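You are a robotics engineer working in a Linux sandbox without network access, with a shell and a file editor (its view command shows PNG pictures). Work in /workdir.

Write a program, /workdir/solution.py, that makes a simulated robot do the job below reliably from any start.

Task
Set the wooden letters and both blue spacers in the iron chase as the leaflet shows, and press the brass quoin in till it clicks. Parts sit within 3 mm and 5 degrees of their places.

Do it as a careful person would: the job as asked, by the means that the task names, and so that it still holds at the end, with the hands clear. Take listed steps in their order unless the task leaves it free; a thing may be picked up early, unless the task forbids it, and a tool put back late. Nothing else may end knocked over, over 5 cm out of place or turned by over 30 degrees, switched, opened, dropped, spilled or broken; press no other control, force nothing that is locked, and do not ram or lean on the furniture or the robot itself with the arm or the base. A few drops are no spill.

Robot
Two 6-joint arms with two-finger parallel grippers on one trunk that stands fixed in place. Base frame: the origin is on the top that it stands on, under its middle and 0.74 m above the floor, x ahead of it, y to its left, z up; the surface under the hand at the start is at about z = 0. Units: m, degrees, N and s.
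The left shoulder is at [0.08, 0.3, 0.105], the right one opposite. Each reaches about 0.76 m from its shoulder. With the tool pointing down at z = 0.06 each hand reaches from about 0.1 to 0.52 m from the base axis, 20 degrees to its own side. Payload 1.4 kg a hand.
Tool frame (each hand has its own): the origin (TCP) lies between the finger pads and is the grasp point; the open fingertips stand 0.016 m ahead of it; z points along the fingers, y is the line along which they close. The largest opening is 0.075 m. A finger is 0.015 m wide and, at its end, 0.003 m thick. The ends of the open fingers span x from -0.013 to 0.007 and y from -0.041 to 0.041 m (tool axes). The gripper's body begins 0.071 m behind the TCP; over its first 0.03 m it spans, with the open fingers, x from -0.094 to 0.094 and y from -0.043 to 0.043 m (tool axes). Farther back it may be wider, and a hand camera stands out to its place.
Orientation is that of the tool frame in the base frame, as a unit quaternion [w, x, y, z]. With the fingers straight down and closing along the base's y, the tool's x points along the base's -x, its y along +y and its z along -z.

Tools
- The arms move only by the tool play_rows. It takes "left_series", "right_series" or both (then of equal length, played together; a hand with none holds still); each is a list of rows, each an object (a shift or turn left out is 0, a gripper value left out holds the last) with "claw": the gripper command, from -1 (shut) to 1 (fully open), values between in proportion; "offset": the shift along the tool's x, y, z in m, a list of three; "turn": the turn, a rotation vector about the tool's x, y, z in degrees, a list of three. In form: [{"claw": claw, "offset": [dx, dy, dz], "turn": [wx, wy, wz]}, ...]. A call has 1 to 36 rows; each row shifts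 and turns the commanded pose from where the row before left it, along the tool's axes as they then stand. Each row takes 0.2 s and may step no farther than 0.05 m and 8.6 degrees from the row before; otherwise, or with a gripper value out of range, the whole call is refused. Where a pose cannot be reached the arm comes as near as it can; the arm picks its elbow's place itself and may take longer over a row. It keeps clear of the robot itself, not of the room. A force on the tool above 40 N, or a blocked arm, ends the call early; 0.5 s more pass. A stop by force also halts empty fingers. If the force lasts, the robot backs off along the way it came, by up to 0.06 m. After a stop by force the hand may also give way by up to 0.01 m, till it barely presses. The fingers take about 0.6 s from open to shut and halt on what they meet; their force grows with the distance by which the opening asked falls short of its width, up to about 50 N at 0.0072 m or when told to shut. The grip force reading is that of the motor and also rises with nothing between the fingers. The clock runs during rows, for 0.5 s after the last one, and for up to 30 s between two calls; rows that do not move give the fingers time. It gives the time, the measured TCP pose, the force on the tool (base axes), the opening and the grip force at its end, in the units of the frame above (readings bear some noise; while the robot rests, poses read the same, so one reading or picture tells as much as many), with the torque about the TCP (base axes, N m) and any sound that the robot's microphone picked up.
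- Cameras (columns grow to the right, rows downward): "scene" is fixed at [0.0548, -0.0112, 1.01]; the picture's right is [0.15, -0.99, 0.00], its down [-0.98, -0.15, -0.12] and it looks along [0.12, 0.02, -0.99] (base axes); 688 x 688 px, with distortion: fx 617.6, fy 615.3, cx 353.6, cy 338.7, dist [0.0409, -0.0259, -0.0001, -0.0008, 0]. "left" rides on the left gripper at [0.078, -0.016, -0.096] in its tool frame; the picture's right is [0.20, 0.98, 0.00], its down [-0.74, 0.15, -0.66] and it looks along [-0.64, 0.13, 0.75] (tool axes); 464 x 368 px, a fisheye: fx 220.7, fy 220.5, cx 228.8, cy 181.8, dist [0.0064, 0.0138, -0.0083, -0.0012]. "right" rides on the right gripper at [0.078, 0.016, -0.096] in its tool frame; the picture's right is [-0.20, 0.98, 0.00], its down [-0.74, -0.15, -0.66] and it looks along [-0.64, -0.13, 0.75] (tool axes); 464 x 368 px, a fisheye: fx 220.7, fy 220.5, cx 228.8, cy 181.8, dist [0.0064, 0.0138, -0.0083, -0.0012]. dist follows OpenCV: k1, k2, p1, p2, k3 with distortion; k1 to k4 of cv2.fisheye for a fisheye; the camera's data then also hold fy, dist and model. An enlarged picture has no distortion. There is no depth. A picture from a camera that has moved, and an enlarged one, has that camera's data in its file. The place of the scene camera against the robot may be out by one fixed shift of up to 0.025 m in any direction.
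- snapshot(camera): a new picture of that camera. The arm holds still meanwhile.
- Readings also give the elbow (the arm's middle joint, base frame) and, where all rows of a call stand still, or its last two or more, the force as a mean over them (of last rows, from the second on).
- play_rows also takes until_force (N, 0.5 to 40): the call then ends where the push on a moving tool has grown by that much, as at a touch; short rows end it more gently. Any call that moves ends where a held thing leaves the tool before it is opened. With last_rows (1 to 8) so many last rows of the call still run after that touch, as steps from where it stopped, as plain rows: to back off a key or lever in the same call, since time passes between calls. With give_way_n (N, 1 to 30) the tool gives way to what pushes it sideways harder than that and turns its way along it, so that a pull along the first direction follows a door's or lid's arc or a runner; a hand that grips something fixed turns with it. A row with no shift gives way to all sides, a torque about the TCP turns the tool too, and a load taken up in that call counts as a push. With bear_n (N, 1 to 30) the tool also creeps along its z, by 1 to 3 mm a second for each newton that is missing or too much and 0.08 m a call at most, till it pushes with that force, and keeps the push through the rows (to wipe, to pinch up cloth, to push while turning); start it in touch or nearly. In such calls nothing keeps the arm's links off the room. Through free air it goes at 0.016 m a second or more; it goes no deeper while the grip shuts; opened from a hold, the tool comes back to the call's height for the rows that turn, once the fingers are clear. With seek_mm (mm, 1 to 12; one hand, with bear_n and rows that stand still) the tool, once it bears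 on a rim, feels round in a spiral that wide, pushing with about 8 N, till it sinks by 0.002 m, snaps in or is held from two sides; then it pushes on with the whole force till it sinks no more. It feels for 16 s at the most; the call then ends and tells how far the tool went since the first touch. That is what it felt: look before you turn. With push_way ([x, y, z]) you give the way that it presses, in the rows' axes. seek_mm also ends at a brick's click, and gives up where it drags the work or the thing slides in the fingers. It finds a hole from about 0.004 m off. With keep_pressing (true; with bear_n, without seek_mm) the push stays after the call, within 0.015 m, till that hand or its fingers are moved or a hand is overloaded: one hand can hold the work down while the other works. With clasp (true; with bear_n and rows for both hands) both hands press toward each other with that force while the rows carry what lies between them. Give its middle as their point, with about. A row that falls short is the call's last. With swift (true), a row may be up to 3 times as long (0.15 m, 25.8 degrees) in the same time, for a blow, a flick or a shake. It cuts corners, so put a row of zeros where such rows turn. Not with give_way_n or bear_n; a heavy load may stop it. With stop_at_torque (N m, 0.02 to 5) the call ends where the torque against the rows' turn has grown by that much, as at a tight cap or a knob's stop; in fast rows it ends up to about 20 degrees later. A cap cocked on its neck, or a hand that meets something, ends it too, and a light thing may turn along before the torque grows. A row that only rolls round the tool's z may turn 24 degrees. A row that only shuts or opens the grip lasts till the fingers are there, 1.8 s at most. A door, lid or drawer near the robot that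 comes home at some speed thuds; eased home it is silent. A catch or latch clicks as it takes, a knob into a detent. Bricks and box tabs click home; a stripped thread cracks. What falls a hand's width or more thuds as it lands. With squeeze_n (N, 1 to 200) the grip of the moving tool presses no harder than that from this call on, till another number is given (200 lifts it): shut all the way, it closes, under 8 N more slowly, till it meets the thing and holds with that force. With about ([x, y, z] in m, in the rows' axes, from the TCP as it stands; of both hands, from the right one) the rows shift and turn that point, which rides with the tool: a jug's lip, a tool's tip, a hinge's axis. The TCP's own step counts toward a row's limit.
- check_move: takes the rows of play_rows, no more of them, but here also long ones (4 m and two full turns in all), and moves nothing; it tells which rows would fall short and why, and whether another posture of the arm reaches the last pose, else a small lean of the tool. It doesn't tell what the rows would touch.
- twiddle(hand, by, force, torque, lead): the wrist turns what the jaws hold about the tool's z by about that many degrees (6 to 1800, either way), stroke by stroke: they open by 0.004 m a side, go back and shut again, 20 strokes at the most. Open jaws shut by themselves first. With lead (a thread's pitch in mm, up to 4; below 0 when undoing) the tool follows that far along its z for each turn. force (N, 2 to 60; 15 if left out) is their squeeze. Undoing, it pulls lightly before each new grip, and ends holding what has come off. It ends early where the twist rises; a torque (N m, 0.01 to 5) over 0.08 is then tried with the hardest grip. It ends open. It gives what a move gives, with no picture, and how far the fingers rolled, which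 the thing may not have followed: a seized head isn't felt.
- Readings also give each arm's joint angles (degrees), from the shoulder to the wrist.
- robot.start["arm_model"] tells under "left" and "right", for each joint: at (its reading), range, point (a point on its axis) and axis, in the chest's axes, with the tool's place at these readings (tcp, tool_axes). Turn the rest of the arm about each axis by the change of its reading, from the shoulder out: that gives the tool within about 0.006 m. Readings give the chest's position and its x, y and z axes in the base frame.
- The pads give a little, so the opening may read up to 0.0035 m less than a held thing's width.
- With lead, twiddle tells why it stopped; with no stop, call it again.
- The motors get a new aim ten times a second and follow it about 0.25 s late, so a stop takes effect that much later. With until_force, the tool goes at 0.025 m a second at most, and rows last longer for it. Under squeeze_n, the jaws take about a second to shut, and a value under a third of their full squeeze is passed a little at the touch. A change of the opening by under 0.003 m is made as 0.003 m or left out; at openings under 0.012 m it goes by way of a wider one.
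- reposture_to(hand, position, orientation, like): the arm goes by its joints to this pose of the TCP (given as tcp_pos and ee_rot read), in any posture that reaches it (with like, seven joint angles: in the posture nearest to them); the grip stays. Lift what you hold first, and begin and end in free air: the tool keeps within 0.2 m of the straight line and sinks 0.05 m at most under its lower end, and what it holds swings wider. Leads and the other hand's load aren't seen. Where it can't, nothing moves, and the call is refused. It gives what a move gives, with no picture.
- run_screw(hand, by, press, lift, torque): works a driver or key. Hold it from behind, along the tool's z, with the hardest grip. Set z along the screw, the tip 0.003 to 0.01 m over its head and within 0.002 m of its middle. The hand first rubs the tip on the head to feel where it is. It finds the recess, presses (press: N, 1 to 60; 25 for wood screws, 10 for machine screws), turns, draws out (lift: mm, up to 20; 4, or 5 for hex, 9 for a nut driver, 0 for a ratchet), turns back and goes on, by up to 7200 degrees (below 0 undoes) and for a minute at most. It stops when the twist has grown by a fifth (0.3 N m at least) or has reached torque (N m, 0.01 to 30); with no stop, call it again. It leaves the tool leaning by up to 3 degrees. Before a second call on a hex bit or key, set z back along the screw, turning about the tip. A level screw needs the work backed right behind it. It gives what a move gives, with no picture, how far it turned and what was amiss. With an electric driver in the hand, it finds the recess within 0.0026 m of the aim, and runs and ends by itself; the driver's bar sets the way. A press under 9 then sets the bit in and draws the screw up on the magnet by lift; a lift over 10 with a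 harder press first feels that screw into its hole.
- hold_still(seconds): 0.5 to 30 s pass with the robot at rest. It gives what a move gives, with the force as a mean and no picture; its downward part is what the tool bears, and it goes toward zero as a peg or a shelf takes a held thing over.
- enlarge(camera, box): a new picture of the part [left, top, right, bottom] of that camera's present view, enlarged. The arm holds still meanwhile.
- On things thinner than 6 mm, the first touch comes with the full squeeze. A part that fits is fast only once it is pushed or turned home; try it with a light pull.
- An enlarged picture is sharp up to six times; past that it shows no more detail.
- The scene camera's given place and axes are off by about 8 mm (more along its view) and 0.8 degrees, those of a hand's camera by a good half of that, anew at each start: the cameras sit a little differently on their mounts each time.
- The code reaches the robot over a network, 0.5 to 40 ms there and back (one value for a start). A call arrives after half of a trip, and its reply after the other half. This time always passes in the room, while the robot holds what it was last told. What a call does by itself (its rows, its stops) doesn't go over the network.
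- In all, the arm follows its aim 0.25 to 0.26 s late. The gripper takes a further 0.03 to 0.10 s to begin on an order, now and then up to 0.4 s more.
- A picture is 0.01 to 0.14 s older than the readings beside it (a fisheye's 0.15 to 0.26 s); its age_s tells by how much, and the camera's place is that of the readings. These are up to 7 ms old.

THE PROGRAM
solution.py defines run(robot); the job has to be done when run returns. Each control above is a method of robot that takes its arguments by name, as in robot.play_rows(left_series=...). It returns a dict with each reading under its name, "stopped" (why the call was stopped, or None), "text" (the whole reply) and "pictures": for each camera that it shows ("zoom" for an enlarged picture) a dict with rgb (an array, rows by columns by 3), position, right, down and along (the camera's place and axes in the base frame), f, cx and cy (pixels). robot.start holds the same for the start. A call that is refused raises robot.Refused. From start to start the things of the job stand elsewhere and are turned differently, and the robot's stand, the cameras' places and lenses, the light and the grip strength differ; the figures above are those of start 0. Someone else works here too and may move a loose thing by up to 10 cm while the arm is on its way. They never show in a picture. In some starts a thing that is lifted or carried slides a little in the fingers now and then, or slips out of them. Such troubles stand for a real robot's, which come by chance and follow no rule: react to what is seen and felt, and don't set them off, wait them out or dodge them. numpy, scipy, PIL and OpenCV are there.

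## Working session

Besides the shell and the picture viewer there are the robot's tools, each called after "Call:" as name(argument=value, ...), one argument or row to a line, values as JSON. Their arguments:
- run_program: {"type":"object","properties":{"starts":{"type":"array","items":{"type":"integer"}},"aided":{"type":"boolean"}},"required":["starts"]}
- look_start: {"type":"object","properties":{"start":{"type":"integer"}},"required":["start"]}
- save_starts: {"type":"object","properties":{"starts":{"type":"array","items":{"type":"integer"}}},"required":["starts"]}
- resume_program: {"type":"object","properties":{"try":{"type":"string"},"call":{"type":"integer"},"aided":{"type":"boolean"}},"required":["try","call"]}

Start 0 reads:
time_s: 0.0
left_tcp_pos: [0.3971, 0.2947, 0.1179]
left_ee_rot: [-0.002, -0.002, 1.0, -0.006]
left_contact_force: [0.1, -0.2, 0.1]
left_moment: [0.02, -0.02, -0.03]
left_width: 0.0749
left_grip_force: 0.0
left_joint angles: [0.5, 24.7, 0.0, 76.1, 79.4, 89.3, 0.7]
left_elbow: [0.1901, 0.299, 0.3449]
right_tcp_pos: [0.3988, -0.2944, 0.1253]
right_ee_rot: [-0.003, 0.002, 1.0, 0.005]
right_contact_force: [-0.4, 0.8, -0.4]
right_moment: [0.01, 0.01, 0.02]
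right_width: 0.0749
right_grip_force: 0.1
right_joint angles: [0.5, 25.4, 0.0, 73.5, 81.6, 89.4, 0.8]
right_elbow: [0.1929, -0.299, 0.3439]
chest position: [0.0, 0.0001, 0.105]
chest axes: [[1.0, 0.0, 0.0], [0.0, 1.0, 0.0], [0.0, 0.0, 1.0]]
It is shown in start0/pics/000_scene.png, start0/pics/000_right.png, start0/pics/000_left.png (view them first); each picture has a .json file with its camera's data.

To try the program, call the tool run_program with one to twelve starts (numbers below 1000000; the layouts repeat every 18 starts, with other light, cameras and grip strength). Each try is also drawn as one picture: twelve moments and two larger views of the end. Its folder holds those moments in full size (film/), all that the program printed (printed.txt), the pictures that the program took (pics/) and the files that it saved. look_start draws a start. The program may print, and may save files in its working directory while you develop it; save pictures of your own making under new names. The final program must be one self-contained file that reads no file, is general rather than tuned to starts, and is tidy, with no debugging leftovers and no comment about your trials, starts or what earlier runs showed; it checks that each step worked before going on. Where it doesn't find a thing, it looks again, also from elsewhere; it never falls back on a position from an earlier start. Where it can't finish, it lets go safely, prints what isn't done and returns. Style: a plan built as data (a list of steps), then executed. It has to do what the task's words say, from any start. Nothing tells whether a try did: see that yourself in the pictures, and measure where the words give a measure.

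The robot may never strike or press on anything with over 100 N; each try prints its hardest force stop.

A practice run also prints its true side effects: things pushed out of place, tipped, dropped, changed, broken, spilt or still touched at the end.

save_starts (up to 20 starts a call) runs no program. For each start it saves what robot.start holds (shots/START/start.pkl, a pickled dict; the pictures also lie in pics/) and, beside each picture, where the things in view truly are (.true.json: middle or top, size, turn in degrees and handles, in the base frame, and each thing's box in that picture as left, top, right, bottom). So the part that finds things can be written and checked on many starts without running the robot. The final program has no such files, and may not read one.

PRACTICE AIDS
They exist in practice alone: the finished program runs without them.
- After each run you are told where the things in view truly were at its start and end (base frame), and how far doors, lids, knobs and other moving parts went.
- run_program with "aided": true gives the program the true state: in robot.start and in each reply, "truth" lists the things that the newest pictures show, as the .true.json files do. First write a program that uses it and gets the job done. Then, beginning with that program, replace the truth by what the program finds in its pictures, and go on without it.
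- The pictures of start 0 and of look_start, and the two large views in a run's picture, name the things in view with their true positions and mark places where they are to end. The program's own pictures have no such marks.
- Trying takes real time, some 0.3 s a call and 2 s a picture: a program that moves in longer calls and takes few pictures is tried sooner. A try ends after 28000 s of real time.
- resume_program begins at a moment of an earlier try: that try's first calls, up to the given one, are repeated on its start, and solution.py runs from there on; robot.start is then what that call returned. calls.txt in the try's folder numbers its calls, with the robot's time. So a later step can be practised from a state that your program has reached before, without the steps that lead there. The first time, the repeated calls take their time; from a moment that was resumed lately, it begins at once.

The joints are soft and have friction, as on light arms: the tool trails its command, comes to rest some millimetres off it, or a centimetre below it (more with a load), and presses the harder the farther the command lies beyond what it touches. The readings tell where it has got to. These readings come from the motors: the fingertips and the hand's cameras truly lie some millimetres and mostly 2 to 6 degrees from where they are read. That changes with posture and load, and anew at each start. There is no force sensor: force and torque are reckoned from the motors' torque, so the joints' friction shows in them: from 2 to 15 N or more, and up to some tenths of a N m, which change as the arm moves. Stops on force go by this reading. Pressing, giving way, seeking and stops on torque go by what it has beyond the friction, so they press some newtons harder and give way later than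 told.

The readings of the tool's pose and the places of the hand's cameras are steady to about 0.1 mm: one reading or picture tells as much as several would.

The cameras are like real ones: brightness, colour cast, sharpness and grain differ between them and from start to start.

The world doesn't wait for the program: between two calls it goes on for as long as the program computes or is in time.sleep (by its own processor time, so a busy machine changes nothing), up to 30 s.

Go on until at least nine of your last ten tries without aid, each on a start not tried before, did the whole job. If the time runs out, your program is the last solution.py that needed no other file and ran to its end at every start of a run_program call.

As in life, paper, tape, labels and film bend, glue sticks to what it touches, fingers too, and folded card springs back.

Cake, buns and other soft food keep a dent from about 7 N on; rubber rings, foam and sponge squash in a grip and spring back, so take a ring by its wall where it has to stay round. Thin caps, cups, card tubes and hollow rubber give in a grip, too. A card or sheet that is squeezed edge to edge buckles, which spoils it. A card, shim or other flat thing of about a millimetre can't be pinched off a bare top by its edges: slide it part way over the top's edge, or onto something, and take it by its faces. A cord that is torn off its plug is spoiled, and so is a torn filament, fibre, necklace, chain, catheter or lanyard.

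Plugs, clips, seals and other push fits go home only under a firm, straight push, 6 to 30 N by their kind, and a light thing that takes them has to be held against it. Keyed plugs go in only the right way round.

```bash
cd /workdir; ls -laR . | head -50; cat start0/pics/*.json; nproc; free -g; python3 -c "import cv2, numpy, scipy; print(cv2.__version__, numpy.__version__, scipy.__version__)"; pip list 2>/dev/null
```

```text
.:
total 16
drwxr-xr-x  4 agent agent 4096 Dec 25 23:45 .
drwxr-xr-x 22 root  root  4096 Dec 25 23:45 ..
drwxr-xr-x  2 agent agent 4096 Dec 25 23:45 pics
drwxr-xr-x  3 agent agent 4096 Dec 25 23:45 start0

./pics:
total 8
drwxr-xr-x 2 agent agent 4096 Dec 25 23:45 .
drwxr-xr-x 4 agent agent 4096 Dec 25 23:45 ..

./start0:
total 12
drwxr-xr-x 3 agent agent 4096 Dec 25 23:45 .
drwxr-xr-x 4 agent agent 4096 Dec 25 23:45 ..
drwxr-xr-x 2 agent agent 4096 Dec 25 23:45 pics

./start0/pics:
total 1148
drwxr-xr-x 2 agent agent   4096 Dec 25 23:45 .
drwxr-xr-x 3 agent agent   4096 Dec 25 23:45 ..
-rw-r--r-- 1 agent agent    276 Jan  1  1970 000_left.json
-rw-r--r-- 1 agent agent 257572 Jan  1  1970 000_left.png
-rw-r--r-- 1 agent agent    271 Jan  1  1970 000_right.json
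-rw-r--r-- 1 agent agent 234065 Jan  1  1970 000_right.png
-rw-r--r-- 1 agent agent    277 Jan  1  1970 000_scene.json
-rw-r--r-- 1 agent agent 658131 Jan  1  1970 000_scene.png
{"position": [0.3186, 0.2788, 0.2136], "right": [-0.2068, 0.9783, -0.0125], "down": [0.7402, 0.1647, 0.6519], "along": [0.6399, 0.1256, -0.7582], "f": 220.7, "cx": 228.8, "cy": 181.8, "fy": 220.5, "dist": [0.0064, 0.0138, -0.0083, -0.0012], "model": "fisheye", "age_s": 0.223}{"position": [0.3224, -0.2789, 0.222], "right": [0.2083, 0.978, 0.0074], "down": [0.742, -0.1629, 0.6503], "along": [0.6373, -0.13, -0.7596], "f": 220.7, "cx": 228.8, "cy": 181.8, "fy": 220.5, "dist": [0.0064, 0.0138, -0.0083, -0.0012], "model": "fisheye", "age_s": 0.22}{"position": [0.0548, -0.0112, 1.01], "right": [0.1464, -0.9892, 0.0], "down": [-0.9819, -0.1453, -0.1217], "along": [0.1204, 0.0178, -0.9926], "f": 617.6, "cx": 353.6, "cy": 338.7, "fy": 615.3, "dist": [0.0409, -0.0259, -0.0001, -0.0008, 0], "model": "radial", "age_s": 0.068}2
               total        used        free      shared  buff/cache   available
Mem:               3           0           3           0           0           3
Swap:              0           0           0
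4.12.0 2.3.5 1.16.1
```

View /workdir/start0/pics/000_scene.png

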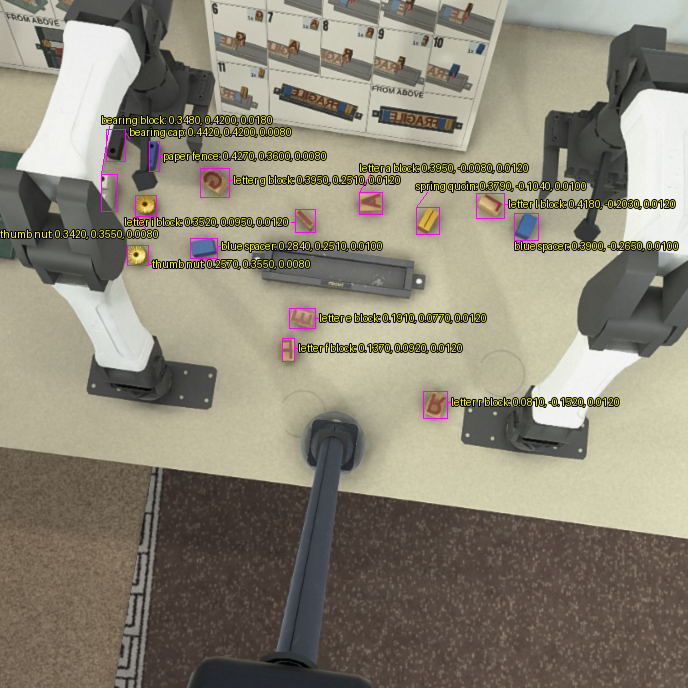

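View /workdir/start0/pics/000_right.png

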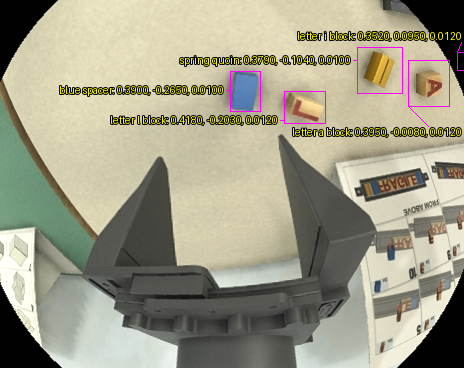

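View /workdir/start0/pics/000_left.png

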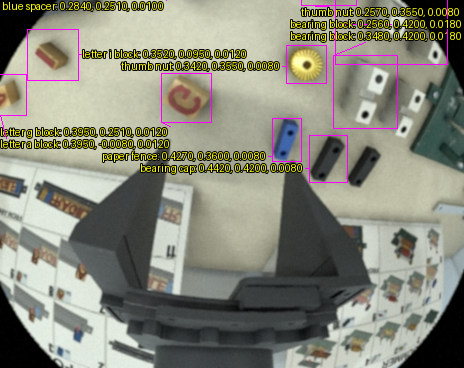

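Call:
save_starts(
  starts=[0,1,2,3,4,5,6,7,8,9,10,11,12,13,14,15,16,17],
)

```text
shots/0: start.pkl, pics/000_scene.true.json, pics/000_right.true.json, pics/000_left.true.json
shots/1: start.pkl, pics/000_scene.true.json, pics/000_right.true.json, pics/000_left.true.json
shots/2: start.pkl, pics/000_scene.true.json, pics/000_right.true.json, pics/000_left.true.json
shots/3: start.pkl, pics/000_scene.true.json, pics/000_right.true.json, pics/000_left.true.json
shots/4: start.pkl, pics/000_scene.true.json, pics/000_right.true.json, pics/000_left.true.json
shots/5: start.pkl, pics/000_scene.true.json, pics/000_right.true.json, pics/000_left.true.json
shots/6: start.pkl, pics/000_scene.true.json, pics/000_right.true.json, pics/000_left.true.json
shots/7: start.pkl, pics/000_scene.true.json, pics/000_right.true.json, pics/000_left.true.json
shots/8: start.pkl, pics/000_scene.true.json, pics/000_right.true.json, pics/000_left.true.json
shots/9: start.pkl, pics/000_scene.true.json, pics/000_right.true.json, pics/000_left.true.json
shots/10: start.pkl, pics/000_scene.true.json, pics/000_right.true.json, pics/000_left.true.json
shots/11: start.pkl, pics/000_scene.true.json, pics/000_right.true.json, pics/000_left.true.json
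shots/12: start.pkl, pics/000_scene.true.json, pics/000_right.true.json, pics/000_left.true.json
shots/13: start.pkl, pics/000_scene.true.json, pics/000_right.true.json, pics/000_left.true.json
shots/14: start.pkl, pics/000_scene.true.json, pics/000_right.true.json, pics/000_left.true.json
shots/15: start.pkl, pics/000_scene.true.json, pics/000_right.true.json, pics/000_left.true.json
shots/16: start.pkl, pics/000_scene.true.json, pics/000_right.true.json, pics/000_left.true.json
shots/17: start.pkl, pics/000_scene.true.json, pics/000_right.true.json, pics/000_left.true.json
```

Call:
look_start(
  start=1,
)

```text
time_s: 0.0
left_tcp_pos: [0.3981, 0.2943, 0.1197]
left_ee_rot: [-0.002, -0.001, 1.0, -0.005]
left_contact_force: [0.6, 0.3, -0.2]
left_moment: [0.01, 0.02, -0.02]
left_width: 0.075
left_grip_force: 0.1
left_joint angles: [0.6, 24.9, 0.0, 75.4, 79.9, 89.4, 0.7]
left_elbow: [0.1911, 0.299, 0.3451]
right_tcp_pos: [0.3971, -0.2941, 0.1246]
right_ee_rot: [-0.007, 0.001, 1.0, 0.006]
right_contact_force: [-0.5, -0.1, 0.4]
right_moment: [0.02, 0.01, -0.03]
right_width: 0.075
right_grip_force: 0.0
right_joint angles: [0.6, 25.4, 0.0, 73.7, 81.7, 89.3, 0.7]
right_elbow: [0.1929, -0.299, 0.3439]
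chest position: [0.0, 0.0, 0.105]
chest axes: [[1.0, 0.0, 0.0], [0.0, 1.0, 0.0], [0.0, 0.0, 1.0]]
pictures: runs/002_start1/pics/000_scene.png, runs/002_start1/pics/000_right.png, runs/002_start1/pics/000_left.png
```

```bash
cd /workdir; ls; cat shots/0/pics/000_scene.true.json; python3 -c "
import pickle
s=pickle.load(open('shots/0/start.pkl','rb'))
for k,v in s.items():
    if k=='pictures':
        for c,p in v.items(): print(c,{a:(b.shape if a=='rgb' else b) for a,b in p.items()})
    else: print(k,repr(v))
"
```

```text
pics
runs
shots
start0
{"time_s": 0.0, "things": [{"name": "blue spacer", "centre": [0.284, 0.251, 0.01], "size": [0.022, 0.036, 0.02], "yaw": 19.0, "tilt": 0, "foot_top_z": [0.0, 0.02], "box": [190, 238, 217, 258]}, {"name": "letter e block", "centre": [0.191, 0.077, 0.012], "size": [0.022, 0.036, 0.023], "yaw": 171.0, "tilt": 0, "foot_top_z": [0.0, 0.023], "box": [289, 308, 315, 328]}, {"name": "letter l block", "centre": [0.418, -0.203, 0.012], "size": [0.02, 0.036, 0.023], "yaw": -24.0, "tilt": 0, "foot_top_z": [0.0, 0.023], "box": [476, 193, 504, 218]}, {"name": "letter i block", "centre": [0.352, 0.095, 0.012], "size": [0.012, 0.036, 0.023], "yaw": 142.0, "tilt": 0, "foot_top_z": [0.0, 0.023], "box": [295, 209, 315, 232]}, {"name": "letter g block", "centre": [0.395, 0.251, 0.012], "size": [0.027, 0.036, 0.023], "yaw": -27.0, "tilt": 0, "foot_top_z": [0.0, 0.023], "box": [200, 168, 229, 197]}, {"name": "letter a block", "centre": [0.395, -0.008, 0.012], "size": [0.029, 0.036, 0.023], "yaw": 11.0, "tilt": 0, "foot_top_z": [0.0, 0.023], "box": [359, 192, 382, 214]}, {"name": "letter r block", "centre": [0.081, -0.152, 0.012], "size": [0.025, 0.036, 0.023], "yaw": 77.0, "tilt": 0, "foot_top_z": [0.0, 0.023], "box": [423, 391, 447, 418]}, {"name":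 "letter f block", "centre": [0.137, 0.092, 0.012], "size": [0.018, 0.036, 0.023], "yaw": -81.0, "tilt": 0, "foot_top_z": [0.0, 0.023], "box": [282, 338, 294, 361]}, {"name": "blue spacer", "centre": [0.39, -0.265, 0.01], "size": [0.022, 0.036, 0.02], "yaw": 73.0, "tilt": 0, "foot_top_z": [0.0, 0.02], "box": [514, 213, 538, 240]}, {"name": "spring quoin", "centre": [0.379, -0.104, 0.01], "size": [0.02, 0.036, 0.02], "yaw": -112.0, "tilt": 0, "foot_top_z": [0.0, 0.02], "box": [416, 207, 439, 234]}, {"name": "paper fence", "centre": [0.427, 0.36, 0.008], "size": [0.014, 0.044, 0.016], "yaw": -90.0, "tilt": 0, "foot_top_z": [0.0, 0.016], "box": [149, 141, 159, 171]}, {"name": "thumb nut", "centre": [0.342, 0.355, 0.008], "size": [0.031, 0.031, 0.015], "yaw": -90.0, "tilt": 0, "foot_top_z": [0.0, 0.015], "box": [135, 195, 156, 216]}, {"name": "bearing block", "centre": [0.348, 0.42, 0.018], "size": [0.018, 0.056, 0.036], "yaw": -88.0, "tilt": 0, "foot_top_z": [0.0, 0.037], "box": [101, 174, 117, 211]}, {"name": "bearing cap", "centre": [0.442, 0.42, 0.008], "size": [0.018, 0.056, 0.016], "yaw": -93.0, "tilt": 0, "foot_top_z": [0.0, 0.016], "box": [106, 129, 125, 161]}, {"name": "thumb nut", "centre": [0.257, 0.355, 0.008], "size": [0.031, 0.031, 0.015], "yaw": -90.0, "tilt": 0, "foot_top_z": [0.0, 0.015], "box": [127, 245, 148, 265]}, {"name": "bearing block", "centre": [0.256, 0.42, 0.018], "size": [0.018, 0.056, 0.036], "yaw": -92.0, "tilt": 0, "foot_top_z": [0.0, 0.037]}]}stopped None
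text 'time_s: 0.0\nleft_tcp_pos: [0.3971, 0.2947, 0.1179]\nleft_ee_rot: [-0.002, -0.002, 1.0, -0.006]\nleft_contact_force: [0.1, -0.2, 0.1]\nleft_moment: [0.02, -0.02, -0.03]\nleft_width: 0.0749\nleft_grip_force: 0.0\nleft_joint angles: [0.5, 24.7, 0.0, 76.1, 79.4, 89.3, 0.7]\nleft_elbow: [0.1901, 0.299, 0.3449]\nright_tcp_pos: [0.3988, -0.2944, 0.1253]\nright_ee_rot: [-0.003, 0.002, 1.0, 0.005]\nright_contact_force: [-0.4, 0.8, -0.4]\nright_moment: [0.01, 0.01, 0.02]\nright_width: 0.0749\nright_grip_force: 0.1\nright_joint angles: [0.5, 25.4, 0.0, 73.5, 81.6, 89.4, 0.8]\nright_elbow: [0.1929, -0.299, 0.3439]\nchest position: [0.0, 0.0001, 0.105]\nchest axes: [[1.0, 0.0, 0.0], [0.0, 1.0, 0.0], [0.0, 0.0, 1.0]]'
time_s 0.0
left_tcp_pos [0.3971, 0.2947, 0.1179]
left_ee_rot [-0.002, -0.002, 1.0, -0.006]
left_contact_force [0.1, -0.2, 0.1]
left_moment [0.02, -0.02, -0.03]
left_width 0.0749
left_grip_force 0.0
left_joint angles [0.5, 24.7, 0.0, 76.1, 79.4, 89.3, 0.7]
left_elbow [0.1901, 0.299, 0.3449]
right_tcp_pos [0.3988, -0.2944, 0.1253]
right_ee_rot [-0.003, 0.002, 1.0, 0.005]
right_contact_force [-0.4, 0.8, -0.4]
right_moment [0.01, 0.01, 0.02]
right_width 0.0749
right_grip_force 0.1
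right_joint angles [0.5, 25.4, 0.0, 73.5, 81.6, 89.4, 0.8]
right_elbow [0.1929, -0.299, 0.3439]
chest position [0.0, 0.0001, 0.105]
chest axes [[1.0, 0.0, 0.0], [0.0, 1.0, 0.0], [0.0, 0.0, 1.0]]
scene {'position': array([ 0.0548, -0.0112,  1.01  ]), 'right': array([ 0.1464, -0.9892,  0.    ]), 'down': array([-0.9819, -0.1453, -0.1217]), 'along': array([ 0.1204,  0.0178, -0.9926]), 'f': 617.6, 'cx': 353.6, 'cy': 338.7, 'fy': 615.3, 'dist': array([ 0.0409, -0.0259, -0.0001, -0.0008,  0.    ]), 'model': 'radial', 'age_s': 0.068, 'rgb': (688, 688, 3)}
right {'position': array([ 0.3224, -0.2789,  0.222 ]), 'right': array([0.2083, 0.978 , 0.0074]), 'down': array([ 0.742 , -0.1629,  0.6503]), 'along': array([ 0.6373, -0.13  , -0.7596]), 'f': 220.7, 'cx': 228.8, 'cy': 181.8, 'fy': 220.5, 'dist': array([ 0.0064,  0.0138, -0.0083, -0.0012]), 'model': 'fisheye', 'age_s': 0.22, 'rgb': (368, 464, 3)}
left {'position': array([0.3186, 0.2788, 0.2136]), 'right': array([-0.2068,  0.9783, -0.0125]), 'down': array([0.7402, 0.1647, 0.6519]), 'along': array([ 0.6399,  0.1256, -0.7582]), 'f': 220.7, 'cx': 228.8, 'cy': 181.8, 'fy': 220.5, 'dist': array([ 0.0064,  0.0138, -0.0083, -0.0012]), 'model': 'fisheye', 'age_s': 0.223, 'rgb': (368, 464, 3)}
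arm_model {'left': {'at': [0.53, 24.66, 0.0, 76.13, 79.42, 89.34, 0.74], 'range': [[-148.0, 173.0], [-88.0, 118.0], [0.0, 0.0], [2.0, 175.0], [-88.0, 88.0], [2.0, 178.0], [-118.0, 118.0]], 'point': [[0.06, 0.3, -0.0409], [0.08, 0.2998, 0.0], [0.08, 0.2998, 0.0], [0.1902, 0.2988, 0.24], [0.442, 0.2964, 0.253], [0.4813, 0.2961, 0.1789], [0.4416, 0.2961, 0.1437]], 'axis': [[0.0, 0.0, -1.0], [0.0093, 1.0, 0.0], [0.0, 0.0, 0.0], [0.0093, 1.0, 0.0], [0.0093, 1.0, 0.0], [1.0, -0.0093, -0.0037], [0.0039, 0.0115, 0.9999]], 'slides': [False, False, False, False, False, False, False], 'tcp': [0.3971, 0.2944, 0.0129], 'tool_axes': [[-1.0, -0.0037, 0.0039], [-0.0038, 0.9999, -0.0115], [-0.0039, -0.0115, -0.9999]]}, 'right': {'at': [0.51, 25.37, 0.0, 73.46, 81.57, 89.37, 0.85], 'range': [[-148.0, 173.0], [-88.0, 118.0], [0.0, 0.0], [2.0, 175.0], [-88.0, 88.0], [2.0, 178.0], [-118.0, 118.0]], 'point': [[0.06, -0.3, -0.0409], [0.08, -0.2998, 0.0], [0.08, -0.2998, 0.0], [0.1931, -0.2988, 0.2386], [0.4444, -0.2966, 0.2603], [0.4834, -0.2962, 0.186], [0.4436, -0.2962, 0.151]], 'axis': [[0.0, 0.0, 1.0], [-0.0089, 1.0, 0.0], [0.0, 0.0, 0.0], [-0.0089, 1.0, 0.0], [-0.0089, 1.0, 0.0], [-0.9999, -0.0089, 0.0069], [-0.007, 0.0109, -0.9999]], 'slides': [False, False, False, False, False, False, False], 'tcp': [0.3987, -0.2945, 0.0203], 'tool_axes': [[-1.0, 0.0059, 0.007], [0.006, 0.9999, 0.0108], [-0.007, 0.0109, -0.9999]]}}
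```

View /workdir/runs/002_start1/pics/000_scene.png

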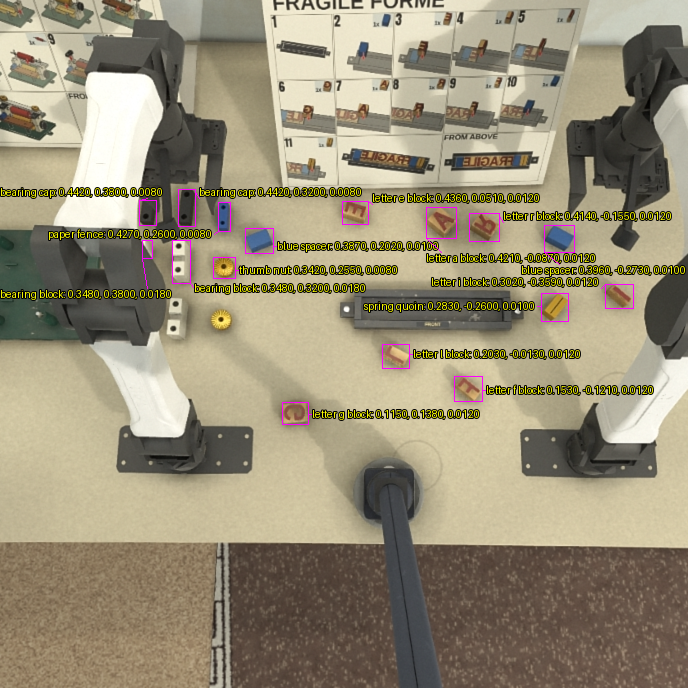

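```bash
cd /workdir; python3 -c "
import pickle, numpy as np, cv2, json
ims=[pickle.load(open(f'shots/{i}/start.pkl','rb'))['pictures']['scene']['rgb'][:520] for i in range(18)]
for k in range(3):
    m=np.vstack([np.hstack(ims[k*6+j*3:k*6+j*3+3]) for j in range(2)])
    cv2.imwrite(f'pics/m{k}.png',m[...,::-1])
for i in range(18):
    t=json.load(open(f'shots/{i}/pics/000_scene.true.json'))
    s=pickle.load(open(f'shots/{i}/start.pkl','rb'))
    p=s['pictures']['scene']
    print(i,p['position'],p['along'],p['f'],p['rgb'].shape, s['pictures']['left']['f'], s['pictures']['left']['rgb'].shape, s['left_tcp_pos'])
    for x in t['things']:
        if any(w in x['name'] for w in ['letter','spacer','quoin','chase']): print('    ',x['name'],x['centre'],x['size'],x['yaw'],x['tilt'])
    print('    others',sorted(set(x['name'] for x in t['things'] if not any(w in x['name'] for w in ['letter','spacer','quoin']))))
"
cat > solution.py <<'E'
import numpy as np, pickle
def run(robot):
    out=[]
    for box in ([260,0,430,130],[410,0,580,130],[260,70,430,200],[410,70,580,200],[335,130,450,195],[435,130,550,195],[330,270,440,350],[420,270,530,350],[530,280,590,335],[230,215,290,270]):
        r=robot.enlarge(camera='scene',box=box)
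        p=r['pictures']
        print(r['text'])
        print({k:{a:(b.shape if a=='rgb' else b) for a,b in v.items()} for k,v in p.items()})
E
```

```text
0 [ 0.0548 -0.0112  1.01  ] [ 0.1204  0.0178 -0.9926] 617.6 (688, 688, 3) 220.7 (368, 464, 3) [0.3971, 0.2947, 0.1179]
     blue spacer [0.284, 0.251, 0.01] [0.022, 0.036, 0.02] 19.0 0
     letter e block [0.191, 0.077, 0.012] [0.022, 0.036, 0.023] 171.0 0
     letter l block [0.418, -0.203, 0.012] [0.02, 0.036, 0.023] -24.0 0
     letter i block [0.352, 0.095, 0.012] [0.012, 0.036, 0.023] 142.0 0
     letter g block [0.395, 0.251, 0.012] [0.027, 0.036, 0.023] -27.0 0
     letter a block [0.395, -0.008, 0.012] [0.029, 0.036, 0.023] 11.0 0
     letter r block [0.081, -0.152, 0.012] [0.025, 0.036, 0.023] 77.0 0
     letter f block [0.137, 0.092, 0.012] [0.018, 0.036, 0.023] -81.0 0
     blue spacer [0.39, -0.265, 0.01] [0.022, 0.036, 0.02] 73.0 0
     spring quoin [0.379, -0.104, 0.01] [0.02, 0.036, 0.02] -112.0 0
    others ['bearing block', 'bearing cap', 'paper fence', 'thumb nut']
1 [0.029  0.0508 0.9872] [ 0.1995  0.0029 -0.9799] 639.3 (688, 688, 3) 220.7 (368, 464, 3) [0.3981, 0.2943, 0.1197]
     blue spacer [0.387, 0.202, 0.01] [0.022, 0.036, 0.02] -156.0 0
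     letter e block [0.436, 0.051, 0.012] [0.022, 0.036, 0.023] -17.0 0
     letter l block [0.203, -0.013, 0.012] [0.02, 0.036, 0.023] 153.0 0
     letter i block [0.302, -0.359, 0.012] [0.012, 0.036, 0.023] -42.0 0
     letter g block [0.115, 0.138, 0.012] [0.027, 0.036, 0.023] 7.0 0
     letter a block [0.421, -0.087, 0.012] [0.029, 0.036, 0.023] -41.0 0
     letter r block [0.414, -0.155, 0.012] [0.025, 0.036, 0.023] 147.0 0
     letter f block [0.153, -0.121, 0.012] [0.018, 0.036, 0.023] -39.0 0
     blue spacer [0.396, -0.273, 0.01] [0.022, 0.036, 0.02] 151.0 0
     spring quoin [0.283, -0.26, 0.01] [0.02, 0.036, 0.02] -129.0 0
    others ['bearing block', 'bearing cap', 'paper fence', 'thumb nut']
2 [-0.0369  0.0658  0.9479] [ 0.2606 -0.0876 -0.9615] 705.7 (688, 688, 3) 220.7 (368, 464, 3) [0.3949, 0.2944, 0.1198]
     blue spacer [0.373, 0.196, 0.01] [0.022, 0.036, 0.02] -157.0 0
     letter e block [0.387, 0.138, 0.012] [0.022, 0.036, 0.023] 46.0 0
     letter l block [0.357, -0.338, 0.012] [0.02, 0.036, 0.023] 175.0 0
     letter i block [0.387, -0.158, 0.012] [0.012, 0.036, 0.023] -57.0 0
     letter g block [0.208, 0.218, 0.012] [0.027, 0.036, 0.023] 66.0 0
     letter a block [0.174, -0.021, 0.012] [0.029, 0.036, 0.023] 54.0 0
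     letter r block [0.24, -0.28, 0.012] [0.025, 0.036, 0.023] -79.0 0
     letter f block [0.371, 0.046, 0.012] [0.018, 0.036, 0.023] 168.0 0
     blue spacer [0.364, -0.06, 0.01] [0.022, 0.036, 0.02] 146.0 0
     spring quoin [0.264, -0.206, 0.01] [0.02, 0.036, 0.02] -73.0 0
    others ['bearing block', 'bearing cap', 'paper fence', 'thumb nut']
3 [ 0.0497 -0.0016  0.9604] [ 0.1875 -0.0027 -0.9823] 790.8 (688, 688, 3) 220.7 (368, 464, 3) [0.3973, 0.2936, 0.1172]
     blue spacer [0.374, -0.016, 0.01] [0.022, 0.036, 0.02] -39.0 0
     letter e block [0.335, -0.129, 0.012] [0.022, 0.036, 0.023] 128.0 0
     letter l block [0.189, 0.058, 0.012] [0.02, 0.036, 0.023] -175.0 0
     letter i block [0.295, -0.221, 0.012] [0.012, 0.036, 0.023] 140.0 0
     letter g block [0.423, 0.251, 0.012] [0.027, 0.036, 0.023] 158.0 0
     letter a block [0.391, 0.113, 0.012] [0.029, 0.036, 0.023] 110.0 0
     letter r block [0.202, -0.234, 0.012] [0.025, 0.036, 0.023] 135.0 0
     letter f block [0.332, 0.175, 0.012] [0.018, 0.036, 0.023] -27.0 0
     blue spacer [0.332, -0.295, 0.01] [0.022, 0.036, 0.02] 170.0 0
     spring quoin [0.206, -0.104, 0.01] [0.02, 0.036, 0.02] 74.0 0
    others ['bearing block', 'bearing cap', 'paper fence', 'thumb nut']
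4 [-0.1333  0.0683  0.9105] [ 0.3682 -0.0972 -0.9246] 749.9 (688, 688, 3) 220.7 (368, 464, 3) [0.3975, 0.294, 0.1184]
     blue spacer [0.309, -0.024, 0.01] [0.022, 0.036, 0.02] 151.0 0
     letter e block [0.454, 0.184, 0.012] [0.022, 0.036, 0.023] 64.0 0
     letter l block [0.13, 0.082, 0.012] [0.02, 0.036, 0.023] -93.0 0
     letter i block [0.123, -0.159, 0.012] [0.012, 0.036, 0.023] 105.0 0
     letter g block [0.296, 0.154, 0.012] [0.027, 0.036, 0.023] -143.0 0
     letter a block [0.201, -0.257, 0.012] [0.029, 0.036, 0.023] 3.0 0
     letter r block [0.306, -0.154, 0.012] [0.025, 0.036, 0.023] -74.0 0
     letter f block [0.104, 0.004, 0.012] [0.018, 0.036, 0.023] -50.0 0
     blue spacer [0.333, -0.233, 0.01] [0.022, 0.036, 0.02] 62.0 0
     spring quoin [0.377, -0.096, 0.01] [0.02, 0.036, 0.02] -91.0 0
    others ['bearing block', 'bearing cap', 'paper fence', 'thumb nut']
5 [ 0.0645 -0.0308  1.017 ] [ 0.1639  0.0233 -0.9862] 753.5 (688, 688, 3) 220.7 (368, 464, 3) [0.3989, 0.2942, 0.1165]
     blue spacer [0.135, 0.197, 0.01] [0.022, 0.036, 0.02] 162.0 0
     letter e block [0.302, 0.343, 0.012] [0.022, 0.036, 0.023] 100.0 0
     letter l block [0.326, -0.164, 0.012] [0.02, 0.036, 0.023] 140.0 0
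     letter i block [0.348, 0.129, 0.012] [0.012, 0.036, 0.023] -50.0 0
     letter g block [0.182, 0.112, 0.012] [0.027, 0.036, 0.023] -62.0 0
     letter a block [0.187, 0.195, 0.012] [0.029, 0.036, 0.023] 15.0 0
     letter r block [0.159, 0.031, 0.012] [0.025, 0.036, 0.023] 92.0 0
     letter f block [0.403, 0.402, 0.012] [0.018, 0.036, 0.023] -119.0 0
     blue spacer [0.373, -0.017, 0.01] [0.022, 0.036, 0.02] 17.0 0
     spring quoin [0.295, -0.042, 0.01] [0.02, 0.036, 0.02] 82.0 0
    others ['bearing block', 'bearing cap', 'leaflet', 'paper fence', 'thumb nut']
6 [0.0795 0.0466 0.9197] [ 0.2326 -0.0406 -0.9717] 797.6 (688, 688, 3) 220.7 (368, 464, 3) [0.3968, 0.2939, 0.1173]
     blue spacer [0.388, 0.019, 0.01] [0.022, 0.036, 0.02] 19.0 0
     letter e block [0.233, -0.163, 0.012] [0.022, 0.036, 0.023] 48.0 0
     letter l block [0.324, 0.196, 0.012] [0.02, 0.036, 0.023] -38.0 0
     letter i block [0.355, -0.108, 0.012] [0.012, 0.036, 0.023] -151.0 0
     letter g block [0.399, 0.111, 0.012] [0.027, 0.036, 0.023] -71.0 0
     letter a block [0.171, -0.015, 0.012] [0.029, 0.036, 0.023] -23.0 0
     letter r block [0.29, -0.207, 0.012] [0.025, 0.036, 0.023] 70.0 0
     letter f block [0.373, 0.281, 0.012] [0.018, 0.036, 0.023] 19.0 0
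     blue spacer [0.44, -0.072, 0.01] [0.022, 0.036, 0.02] 82.0 0
     spring quoin [0.28, -0.27, 0.01] [0.02, 0.036, 0.02] -164.0 0
    others ['bearing block', 'bearing cap', 'paper fence', 'thumb nut']
7 [ 0.0189 -0.0091  0.9562] [ 0.2349 -0.009  -0.972 ] 724.7 (688, 688, 3) 220.7 (368, 464, 3) [0.3978, 0.2944, 0.1064]
     blue spacer [0.302, 0.012, 0.01] [0.022, 0.036, 0.02] -76.0 0
     letter e block [0.276, 0.255, 0.012] [0.022, 0.036, 0.023] -119.0 0
     letter l block [0.273, -0.299, 0.012] [0.02, 0.036, 0.023] -76.0 0
     letter i block [0.335, 0.341, 0.012] [0.012, 0.036, 0.023] 131.0 0
     letter g block [0.396, 0.244, 0.012] [0.027, 0.036, 0.023] 114.0 0
     letter a block [0.343, -0.182, 0.012] [0.029, 0.036, 0.023] 48.0 0
     letter r block [0.353, 0.157, 0.012] [0.025, 0.036, 0.023] -6.0 0
     letter f block [0.389, 0.071, 0.012] [0.018, 0.036, 0.023] 158.0 0
     blue spacer [0.361, 0.017, 0.01] [0.022, 0.036, 0.02] 116.0 0
     spring quoin [0.288, -0.108, 0.01] [0.02, 0.036, 0.02] -111.0 0
    others ['bearing block', 'bearing cap', 'paper fence', 'thumb nut']
8 [0.0893 0.0663 1.0387] [ 0.1617  0.0019 -0.9868] 549.9 (688, 688, 3) 220.7 (368, 464, 3) [0.3983, 0.2945, 0.1147]
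     blue spacer [0.088, 0.1, 0.01] [0.022, 0.036, 0.02] 138.0 0
     letter e block [0.458, 0.308, 0.012] [0.022, 0.036, 0.023] 72.0 0
     letter l block [0.381, -0.203, 0.012] [0.02, 0.036, 0.023] 80.0 0
     letter i block [0.193, -0.084, 0.012] [0.012, 0.036, 0.023] 30.0 0
     letter g block [0.341, 0.187, 0.012] [0.027, 0.036, 0.023] -44.0 0
     letter a block [0.194, 0.168, 0.012] [0.029, 0.036, 0.023] 129.0 0
     letter r block [0.198, -0.022, 0.012] [0.025, 0.036, 0.023] 111.0 0
     letter f block [0.263, 0.223, 0.012] [0.018, 0.036, 0.023] 135.0 0
     blue spacer [0.262, -0.197, 0.01] [0.022, 0.036, 0.02] 6.0 0
     spring quoin [0.377, -0.297, 0.01] [0.02, 0.036, 0.02] -20.0 0
    others ['bearing block', 'bearing cap', 'paper fence', 'thumb nut']
9 [-0.0277  0.0462  0.9751] [ 0.2538 -0.0485 -0.966 ] 802.5 (688, 688, 3) 220.7 (368, 464, 3) [0.3977, 0.2936, 0.1176]
     blue spacer [0.407, -0.009, 0.01] [0.022, 0.036, 0.02] -130.0 0
     letter e block [0.129, -0.082, 0.012] [0.022, 0.036, 0.023] -138.0 0
     letter l block [0.177, 0.086, 0.012] [0.02, 0.036, 0.023] 10.0 0
     letter i block [0.091, 0.127, 0.012] [0.012, 0.036, 0.023] 146.0 0
     letter g block [0.336, 0.226, 0.012] [0.027, 0.036, 0.023] -170.0 0
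     letter a block [0.359, 0.119, 0.012] [0.029, 0.036, 0.023] 126.0 0
     letter r block [0.229, -0.219, 0.012] [0.025, 0.036, 0.023] 150.0 0
     letter f block [0.2, 0.007, 0.012] [0.018, 0.036, 0.023] -19.0 0
     blue spacer [0.174, -0.155, 0.01] [0.022, 0.036, 0.02] -173.0 0
     spring quoin [0.26, -0.317, 0.01] [0.02, 0.036, 0.02] -19.0 0
    others ['bearing block', 'bearing cap', 'paper fence', 'thumb nut']
10 [ 0.0682 -0.0915  0.929 ] [ 0.2127  0.0755 -0.9742] 778.3 (688, 688, 3) 220.7 (368, 464, 3) [0.3972, 0.2939, 0.118]
     blue spacer [0.312, 0.128, 0.01] [0.022, 0.036, 0.02] -25.0 0
     letter e block [0.109, -0.062, 0.012] [0.022, 0.036, 0.023] -56.0 0
     letter l block [0.374, -0.214, 0.012] [0.02, 0.036, 0.023] -173.0 0
     letter i block [0.216, -0.201, 0.012] [0.012, 0.036, 0.023] 148.0 0
     letter g block [0.374, 0.215, 0.012] [0.027, 0.036, 0.023] -51.0 0
     letter a block [0.177, 0.15, 0.012] [0.029, 0.036, 0.023] 10.0 0
     letter r block [0.354, -0.071, 0.012] [0.025, 0.036, 0.023] 154.0 0
     letter f block [0.176, -0.081, 0.012] [0.018, 0.036, 0.023] -155.0 0
     blue spacer [0.282, -0.025, 0.01] [0.022, 0.036, 0.02] 109.0 0
     spring quoin [0.165, -0.201, 0.01] [0.02, 0.036, 0.02] -134.0 0
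    others ['bearing block', 'bearing cap', 'paper fence', 'thumb nut']
11 [-0.0111  0.1316  0.9915] [ 0.2436 -0.1364 -0.9602] 694.0 (688, 688, 3) 220.7 (368, 464, 3) [0.3975, 0.2948, 0.1146]
     blue spacer [0.185, 0.051, 0.01] [0.022, 0.036, 0.02] 34.0 0
     letter e block [0.203, 0.117, 0.012] [0.022, 0.036, 0.023] 74.0 0
     letter l block [0.141, -0.189, 0.012] [0.02, 0.036, 0.023] -159.0 0
     letter i block [0.421, 0.094, 0.012] [0.012, 0.036, 0.023] -134.0 0
     letter g block [0.366, 0.128, 0.012] [0.027, 0.036, 0.023] -21.0 0
     letter a block [0.226, -0.191, 0.012] [0.029, 0.036, 0.023] 160.0 0
     letter r block [0.149, -0.081, 0.012] [0.025, 0.036, 0.023] 34.0 0
     letter f block [0.378, 0.226, 0.012] [0.018, 0.036, 0.023] -173.0 0
     blue spacer [0.312, -0.212, 0.01] [0.022, 0.036, 0.02] 157.0 0
     spring quoin [0.288, -0.367, 0.01] [0.02, 0.036, 0.02] -46.0 0
    others ['bearing block', 'bearing cap', 'paper fence', 'thumb nut']
12 [ 0.0236 -0.1129  0.9787] [ 0.2402  0.1143 -0.964 ] 696.0 (688, 688, 3) 220.7 (368, 464, 3) [0.3972, 0.2939, 0.1076]
     blue spacer [0.311, 0.173, 0.01] [0.022, 0.036, 0.02] 34.0 0
     letter e block [0.298, 0.028, 0.012] [0.022, 0.036, 0.023] 117.0 0
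     letter l block [0.132, -0.049, 0.012] [0.02, 0.036, 0.023] -42.0 0
     letter i block [0.173, -0.187, 0.012] [0.012, 0.036, 0.023] -16.0 0
     letter g block [0.39, 0.216, 0.012] [0.027, 0.036, 0.023] 75.0 0
     letter a block [0.276, 0.337, 0.012] [0.029, 0.036, 0.023] -30.0 0
     letter r block [0.375, 0.07, 0.012] [0.025, 0.036, 0.023] -176.0 0
     letter f block [0.279, 0.276, 0.012] [0.018, 0.036, 0.023] -37.0 0
     blue spacer [0.321, -0.173, 0.01] [0.022, 0.036, 0.02] -157.0 0
     spring quoin [0.334, -0.052, 0.01] [0.02, 0.036, 0.02] 74.0 0
    others ['bearing block', 'bearing cap', 'leaflet', 'paper fence', 'thumb nut']
13 [0.1074 0.0446 1.0101] [ 0.1409  0.0059 -0.99  ] 733.6 (688, 688, 3) 220.7 (368, 464, 3) [0.3967, 0.2944, 0.1173]
     blue spacer [0.193, 0.041, 0.01] [0.022, 0.036, 0.02] 143.0 0
     letter e block [0.467, 0.09, 0.012] [0.022, 0.036, 0.023] -20.0 0
     letter l block [0.212, -0.171, 0.012] [0.02, 0.036, 0.023] 3.0 0
     letter i block [0.212, -0.011, 0.012] [0.012, 0.036, 0.023] 114.0 0
     letter g block [0.455, 0.241, 0.012] [0.027, 0.036, 0.023] -27.0 0
     letter a block [0.138, 0.198, 0.012] [0.029, 0.036, 0.023] 105.0 0
     letter r block [0.417, -0.026, 0.012] [0.025, 0.036, 0.023] 68.0 0
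     letter f block [0.337, 0.141, 0.012] [0.018, 0.036, 0.023] 174.0 0
     blue spacer [0.254, -0.208, 0.01] [0.022, 0.036, 0.02] 15.0 0
     spring quoin [0.363, 0.047, 0.01] [0.02, 0.036, 0.02] 78.0 0
    others ['bearing block', 'bearing cap', 'leaflet', 'paper fence', 'thumb nut']
14 [-0.0275 -0.06    0.9148] [ 0.3403  0.0773 -0.9371] 755.4 (688, 688, 3) 220.7 (368, 464, 3) [0.3978, 0.2939, 0.1166]
     blue spacer [0.411, 0.003, 0.01] [0.022, 0.036, 0.02] -53.0 0
     letter e block [0.417, 0.321, 0.012] [0.022, 0.036, 0.023] 46.0 0
     letter l block [0.338, -0.225, 0.012] [0.02, 0.036, 0.023] 152.0 0
     letter i block [0.057, -0.094, 0.012] [0.012, 0.036, 0.023] -2.0 0
     letter g block [0.43, 0.243, 0.012] [0.027, 0.036, 0.023] 55.0 0
     letter a block [0.308, 0.266, 0.012] [0.029, 0.036, 0.023] -119.0 0
     letter r block [0.251, -0.121, 0.012] [0.025, 0.036, 0.023] -131.0 0
     letter f block [0.172, 0.339, 0.012] [0.018, 0.036, 0.023] 74.0 0
     blue spacer [0.347, -0.142, 0.01] [0.022, 0.036, 0.02] -61.0 0
     spring quoin [0.153, 0.061, 0.01] [0.02, 0.036, 0.02] 154.0 0
    others ['bearing block', 'bearing cap', 'paper fence', 'thumb nut']
15 [0.0797 0.0584 0.9746] [ 0.1659  0.001  -0.9862] 578.5 (688, 688, 3) 220.7 (368, 464, 3) [0.3978, 0.293, 0.1165]
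     blue spacer [0.113, 0.165, 0.01] [0.022, 0.036, 0.02] -111.0 0
     letter e block [0.183, 0.025, 0.012] [0.022, 0.036, 0.023] -86.0 0
     letter l block [0.378, -0.138, 0.012] [0.02, 0.036, 0.023] 58.0 0
     letter i block [0.366, 0.061, 0.012] [0.012, 0.036, 0.023] 87.0 0
     letter g block [0.217, 0.212, 0.012] [0.027, 0.036, 0.023] 31.0 0
     letter a block [0.408, 0.245, 0.012] [0.029, 0.036, 0.023] -111.0 0
     letter r block [0.422, 0.034, 0.012] [0.025, 0.036, 0.023] -124.0 0
     letter f block [0.352, 0.005, 0.012] [0.018, 0.036, 0.023] -120.0 0
     blue spacer [0.206, -0.106, 0.01] [0.022, 0.036, 0.02] 56.0 0
     spring quoin [0.261, -0.195, 0.01] [0.02, 0.036, 0.02] 161.0 0
    others ['bearing block', 'bearing cap', 'paper fence', 'thumb nut']
16 [ 0.0224 -0.1847  0.909 ] [ 0.2099  0.1967 -0.9577] 677.0 (688, 688, 3) 220.7 (368, 464, 3) [0.3976, 0.2933, 0.1209]
     blue spacer [0.253, 0.225, 0.01] [0.022, 0.036, 0.02] -74.0 0
     letter e block [0.21, 0.091, 0.012] [0.022, 0.036, 0.023] 145.0 0
     letter l block [0.268, -0.232, 0.012] [0.02, 0.036, 0.023] -151.0 0
     letter i block [0.193, -0.056, 0.012] [0.012, 0.036, 0.023] 99.0 0
     letter g block [0.356, 0.157, 0.012] [0.027, 0.036, 0.023] 24.0 0
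     letter a block [0.333, -0.226, 0.012] [0.029, 0.036, 0.023] -55.0 0
     letter r block [0.189, -0.153, 0.012] [0.025, 0.036, 0.023] 102.0 0
     letter f block [0.328, 0.292, 0.012] [0.018, 0.036, 0.023] -142.0 0
     blue spacer [0.372, 0.062, 0.01] [0.022, 0.036, 0.02] 171.0 0
     spring quoin [0.291, -0.154, 0.01] [0.02, 0.036, 0.02] 55.0 0
    others ['bearing block', 'bearing cap', 'paper fence', 'thumb nut']
17 [0.0494 0.0851 1.0177] [ 0.2107 -0.0909 -0.9733] 693.1 (688, 688, 3) 220.7 (368, 464, 3) [0.3972, 0.294, 0.1177]
     blue spacer [0.358, 0.192, 0.01] [0.022, 0.036, 0.02] 98.0 0
     letter e block [0.454, 0.137, 0.012] [0.022, 0.036, 0.023] 13.0 0
     letter l block [0.123, -0.051, 0.012] [0.02, 0.036, 0.023] -9.0 0
     letter i block [0.319, 0.24, 0.012] [0.012, 0.036, 0.023] -43.0 0
     letter g block [0.209, -0.027, 0.012] [0.027, 0.036, 0.023] 163.0 0
     letter a block [0.326, -0.188, 0.012] [0.029, 0.036, 0.023] 145.0 0
     letter r block [0.287, -0.284, 0.012] [0.025, 0.036, 0.023] 25.0 0
     letter f block [0.278, 0.286, 0.012] [0.018, 0.036, 0.023] 90.0 0
     blue spacer [0.2, -0.174, 0.01] [0.022, 0.036, 0.02] -169.0 0
     spring quoin [0.412, -0.045, 0.01] [0.02, 0.036, 0.02] 10.0 0
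    others ['bearing block', 'bearing cap', 'paper fence', 'thumb nut']
```

Call:
run_program(
  starts=[1],
)

```text
start 1: the program ran to its end; ended at 1 s after 10 calls; force stops 0; side effects: none; picture: runs/003_start1/film.png
truly, at the start (base frame, m): blue spacer middle [0.387, 0.202, 0.01], turned -156.0 degrees; letter e block middle [0.436, 0.051, 0.012], turned -17.0 degrees; letter l block middle [0.203, -0.013, 0.012], turned 153.0 degrees; letter i block middle [0.302, -0.359, 0.012], turned -42.0 degrees; letter g block middle [0.115, 0.138, 0.012], turned 7.0 degrees; letter a block middle [0.421, -0.087, 0.012], turned -41.0 degrees; letter r block middle [0.414, -0.155, 0.012], turned 147.0 degrees; letter f block middle [0.153, -0.121, 0.012], turned -39.0 degrees; blue spacer middle [0.396, -0.273, 0.01], turned 151.0 degrees; spring quoin middle [0.283, -0.26, 0.01], turned -129.0 degrees; bearing block middle [0.348, 0.32, 0.018], turned -88.0 degrees; paper fence middle [0.427, 0.26, 0.008], turned -90.0 degrees; bearing cap middle [0.442, 0.32, 0.008], turned -93.0 degrees; thumb nut middle [0.342, 0.255, 0.008], turned -90.0 degrees; bearing block middle [0.348, 0.38, 0.018], turned -88.0 degrees; bearing cap middle [0.442, 0.38, 0.008], turned -93.0 degrees
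truly, at the end (base frame, m): blue spacer middle [0.387, 0.202, 0.01], turned -156.0 degrees; letter e block middle [0.436, 0.051, 0.012], turned -17.0 degrees; letter l block middle [0.203, -0.013, 0.012], turned 153.0 degrees; letter i block middle [0.302, -0.359, 0.012], turned -42.0 degrees; letter g block middle [0.115, 0.138, 0.012], turned 7.0 degrees; letter a block middle [0.421, -0.087, 0.012], turned -41.0 degrees; letter r block middle [0.414, -0.155, 0.012], turned 147.0 degrees; letter f block middle [0.153, -0.121, 0.012], turned -39.0 degrees; blue spacer middle [0.396, -0.273, 0.01], turned 151.0 degrees; spring quoin middle [0.283, -0.26, 0.01], turned -129.0 degrees; bearing block middle [0.348, 0.32, 0.018], turned -88.0 degrees; paper fence middle [0.427, 0.26, 0.008], turned -90.0 degrees; bearing cap middle [0.442, 0.32, 0.008], turned -93.0 degrees; thumb nut middle [0.342, 0.255, 0.008], turned -90.0 degrees; bearing block middle [0.348, 0.38, 0.018], turned -88.0 degrees; bearing cap middle [0.442, 0.38, 0.008], turned -93.0 degrees
as an f, cx and cy of its own
{'zoom': {'position': array([0.029 , 0.0508, 0.9872]), 'right': array([ 0.0147, -0.9999,  0.    ]), 'down': array([-0.9798, -0.0144, -0.1995]), 'along': array([ 0.1995,  0.0029, -0.9799]), 'f': 2594.3, 'cx': 378.5, 'cy': 1169.3, 'age_s': 0.043, 'rgb': (688, 688, 3)}}
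4.07 times; it has an f, cx and cy of its own
{'zoom': {'position': array([0.029 , 0.0508, 0.9872]), 'right': array([ 0.0147, -0.9999,  0.    ]), 'down': array([-0.9798, -0.0144, -0.1995]), 'along': array([ 0.1995,  0.0029, -0.9799]), 'f': 2601.8, 'cx': -228.6, 'cy': 1170.6, 'age_s': 0.026, 'rgb': (688, 688, 3)}}
6.00 times; it has an f, cx and cy of its own
{'zoom': {'position': array([0.029 , 0.0508, 0.9872]), 'right': array([ 0.0147, -0.9999,  0.    ]), 'down': array([-0.9798, -0.0144, -0.1995]), 'along': array([ 0.1995,  0.0029, -0.9799]), 'f': 3834.4, 'cx': 111.1, 'cy': 1400.8, 'age_s': 0.043, 'rgb': (688, 688, 3)}}
6.01 times; it has an f, cx and cy of its own
{'zoom': {'position': array([0.029 , 0.0508, 0.9872]), 'right': array([ 0.0147, -0.9999,  0.    ]), 'down': array([-0.9798, -0.0144, -0.1995]), 'along': array([ 0.1995,  0.0029, -0.9799]), 'f': 3845.3, 'cx': -488.0, 'cy': 1402.6, 'age_s': 0.049, 'rgb': (688, 688, 3)}}
6.26 times; it has an f, cx and cy of its own
{'zoom': {'position': array([0.029 , 0.0508, 0.9872]), 'right': array([ 0.0147, -0.9999,  0.    ]), 'down': array([-0.9798, -0.0144, -0.1995]), 'along': array([ 0.1995,  0.0029, -0.9799]), 'f': 3998.9, 'cx': 147.5, 'cy': 524.0, 'age_s': 0.033, 'rgb': (688, 688, 3)}}
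6.28 times; it has an f, cx and cy of its own
{'zoom': {'position': array([0.029 , 0.0508, 0.9872]), 'right': array([ 0.0147, -0.9999,  0.    ]), 'down': array([-0.9798, -0.0144, -0.1995]), 'along': array([ 0.1995,  0.0029, -0.9799]), 'f': 4013.7, 'cx': -416.9, 'cy': 524.7, 'age_s': 0.026, 'rgb': (688, 688, 3)}}
11.57 times; it has an f, cx and cy of its own
{'zoom': {'position': array([0.029 , 0.0508, 0.9872]), 'right': array([ 0.0147, -0.9999,  0.    ]), 'down': array([-0.9798, -0.0144, -0.1995]), 'along': array([ 0.1995,  0.0029, -0.9799]), 'f': 7396.1, 'cx': -2035.8, 'cy': 704.9, 'age_s': 0.033, 'rgb': (688, 688, 3)}}
11.49 times; it has an f, cx and cy of its own
{'zoom': {'position': array([0.029 , 0.0508, 0.9872]), 'right': array([ 0.0147, -0.9999,  0.    ]), 'down': array([-0.9798, -0.0144, -0.1995]), 'along': array([ 0.1995,  0.0029, -0.9799]), 'f': 7345.8, 'cx': 1417.1, 'cy': 1451.1, 'age_s': 0.05, 'rgb': (688, 688, 3)}}
```

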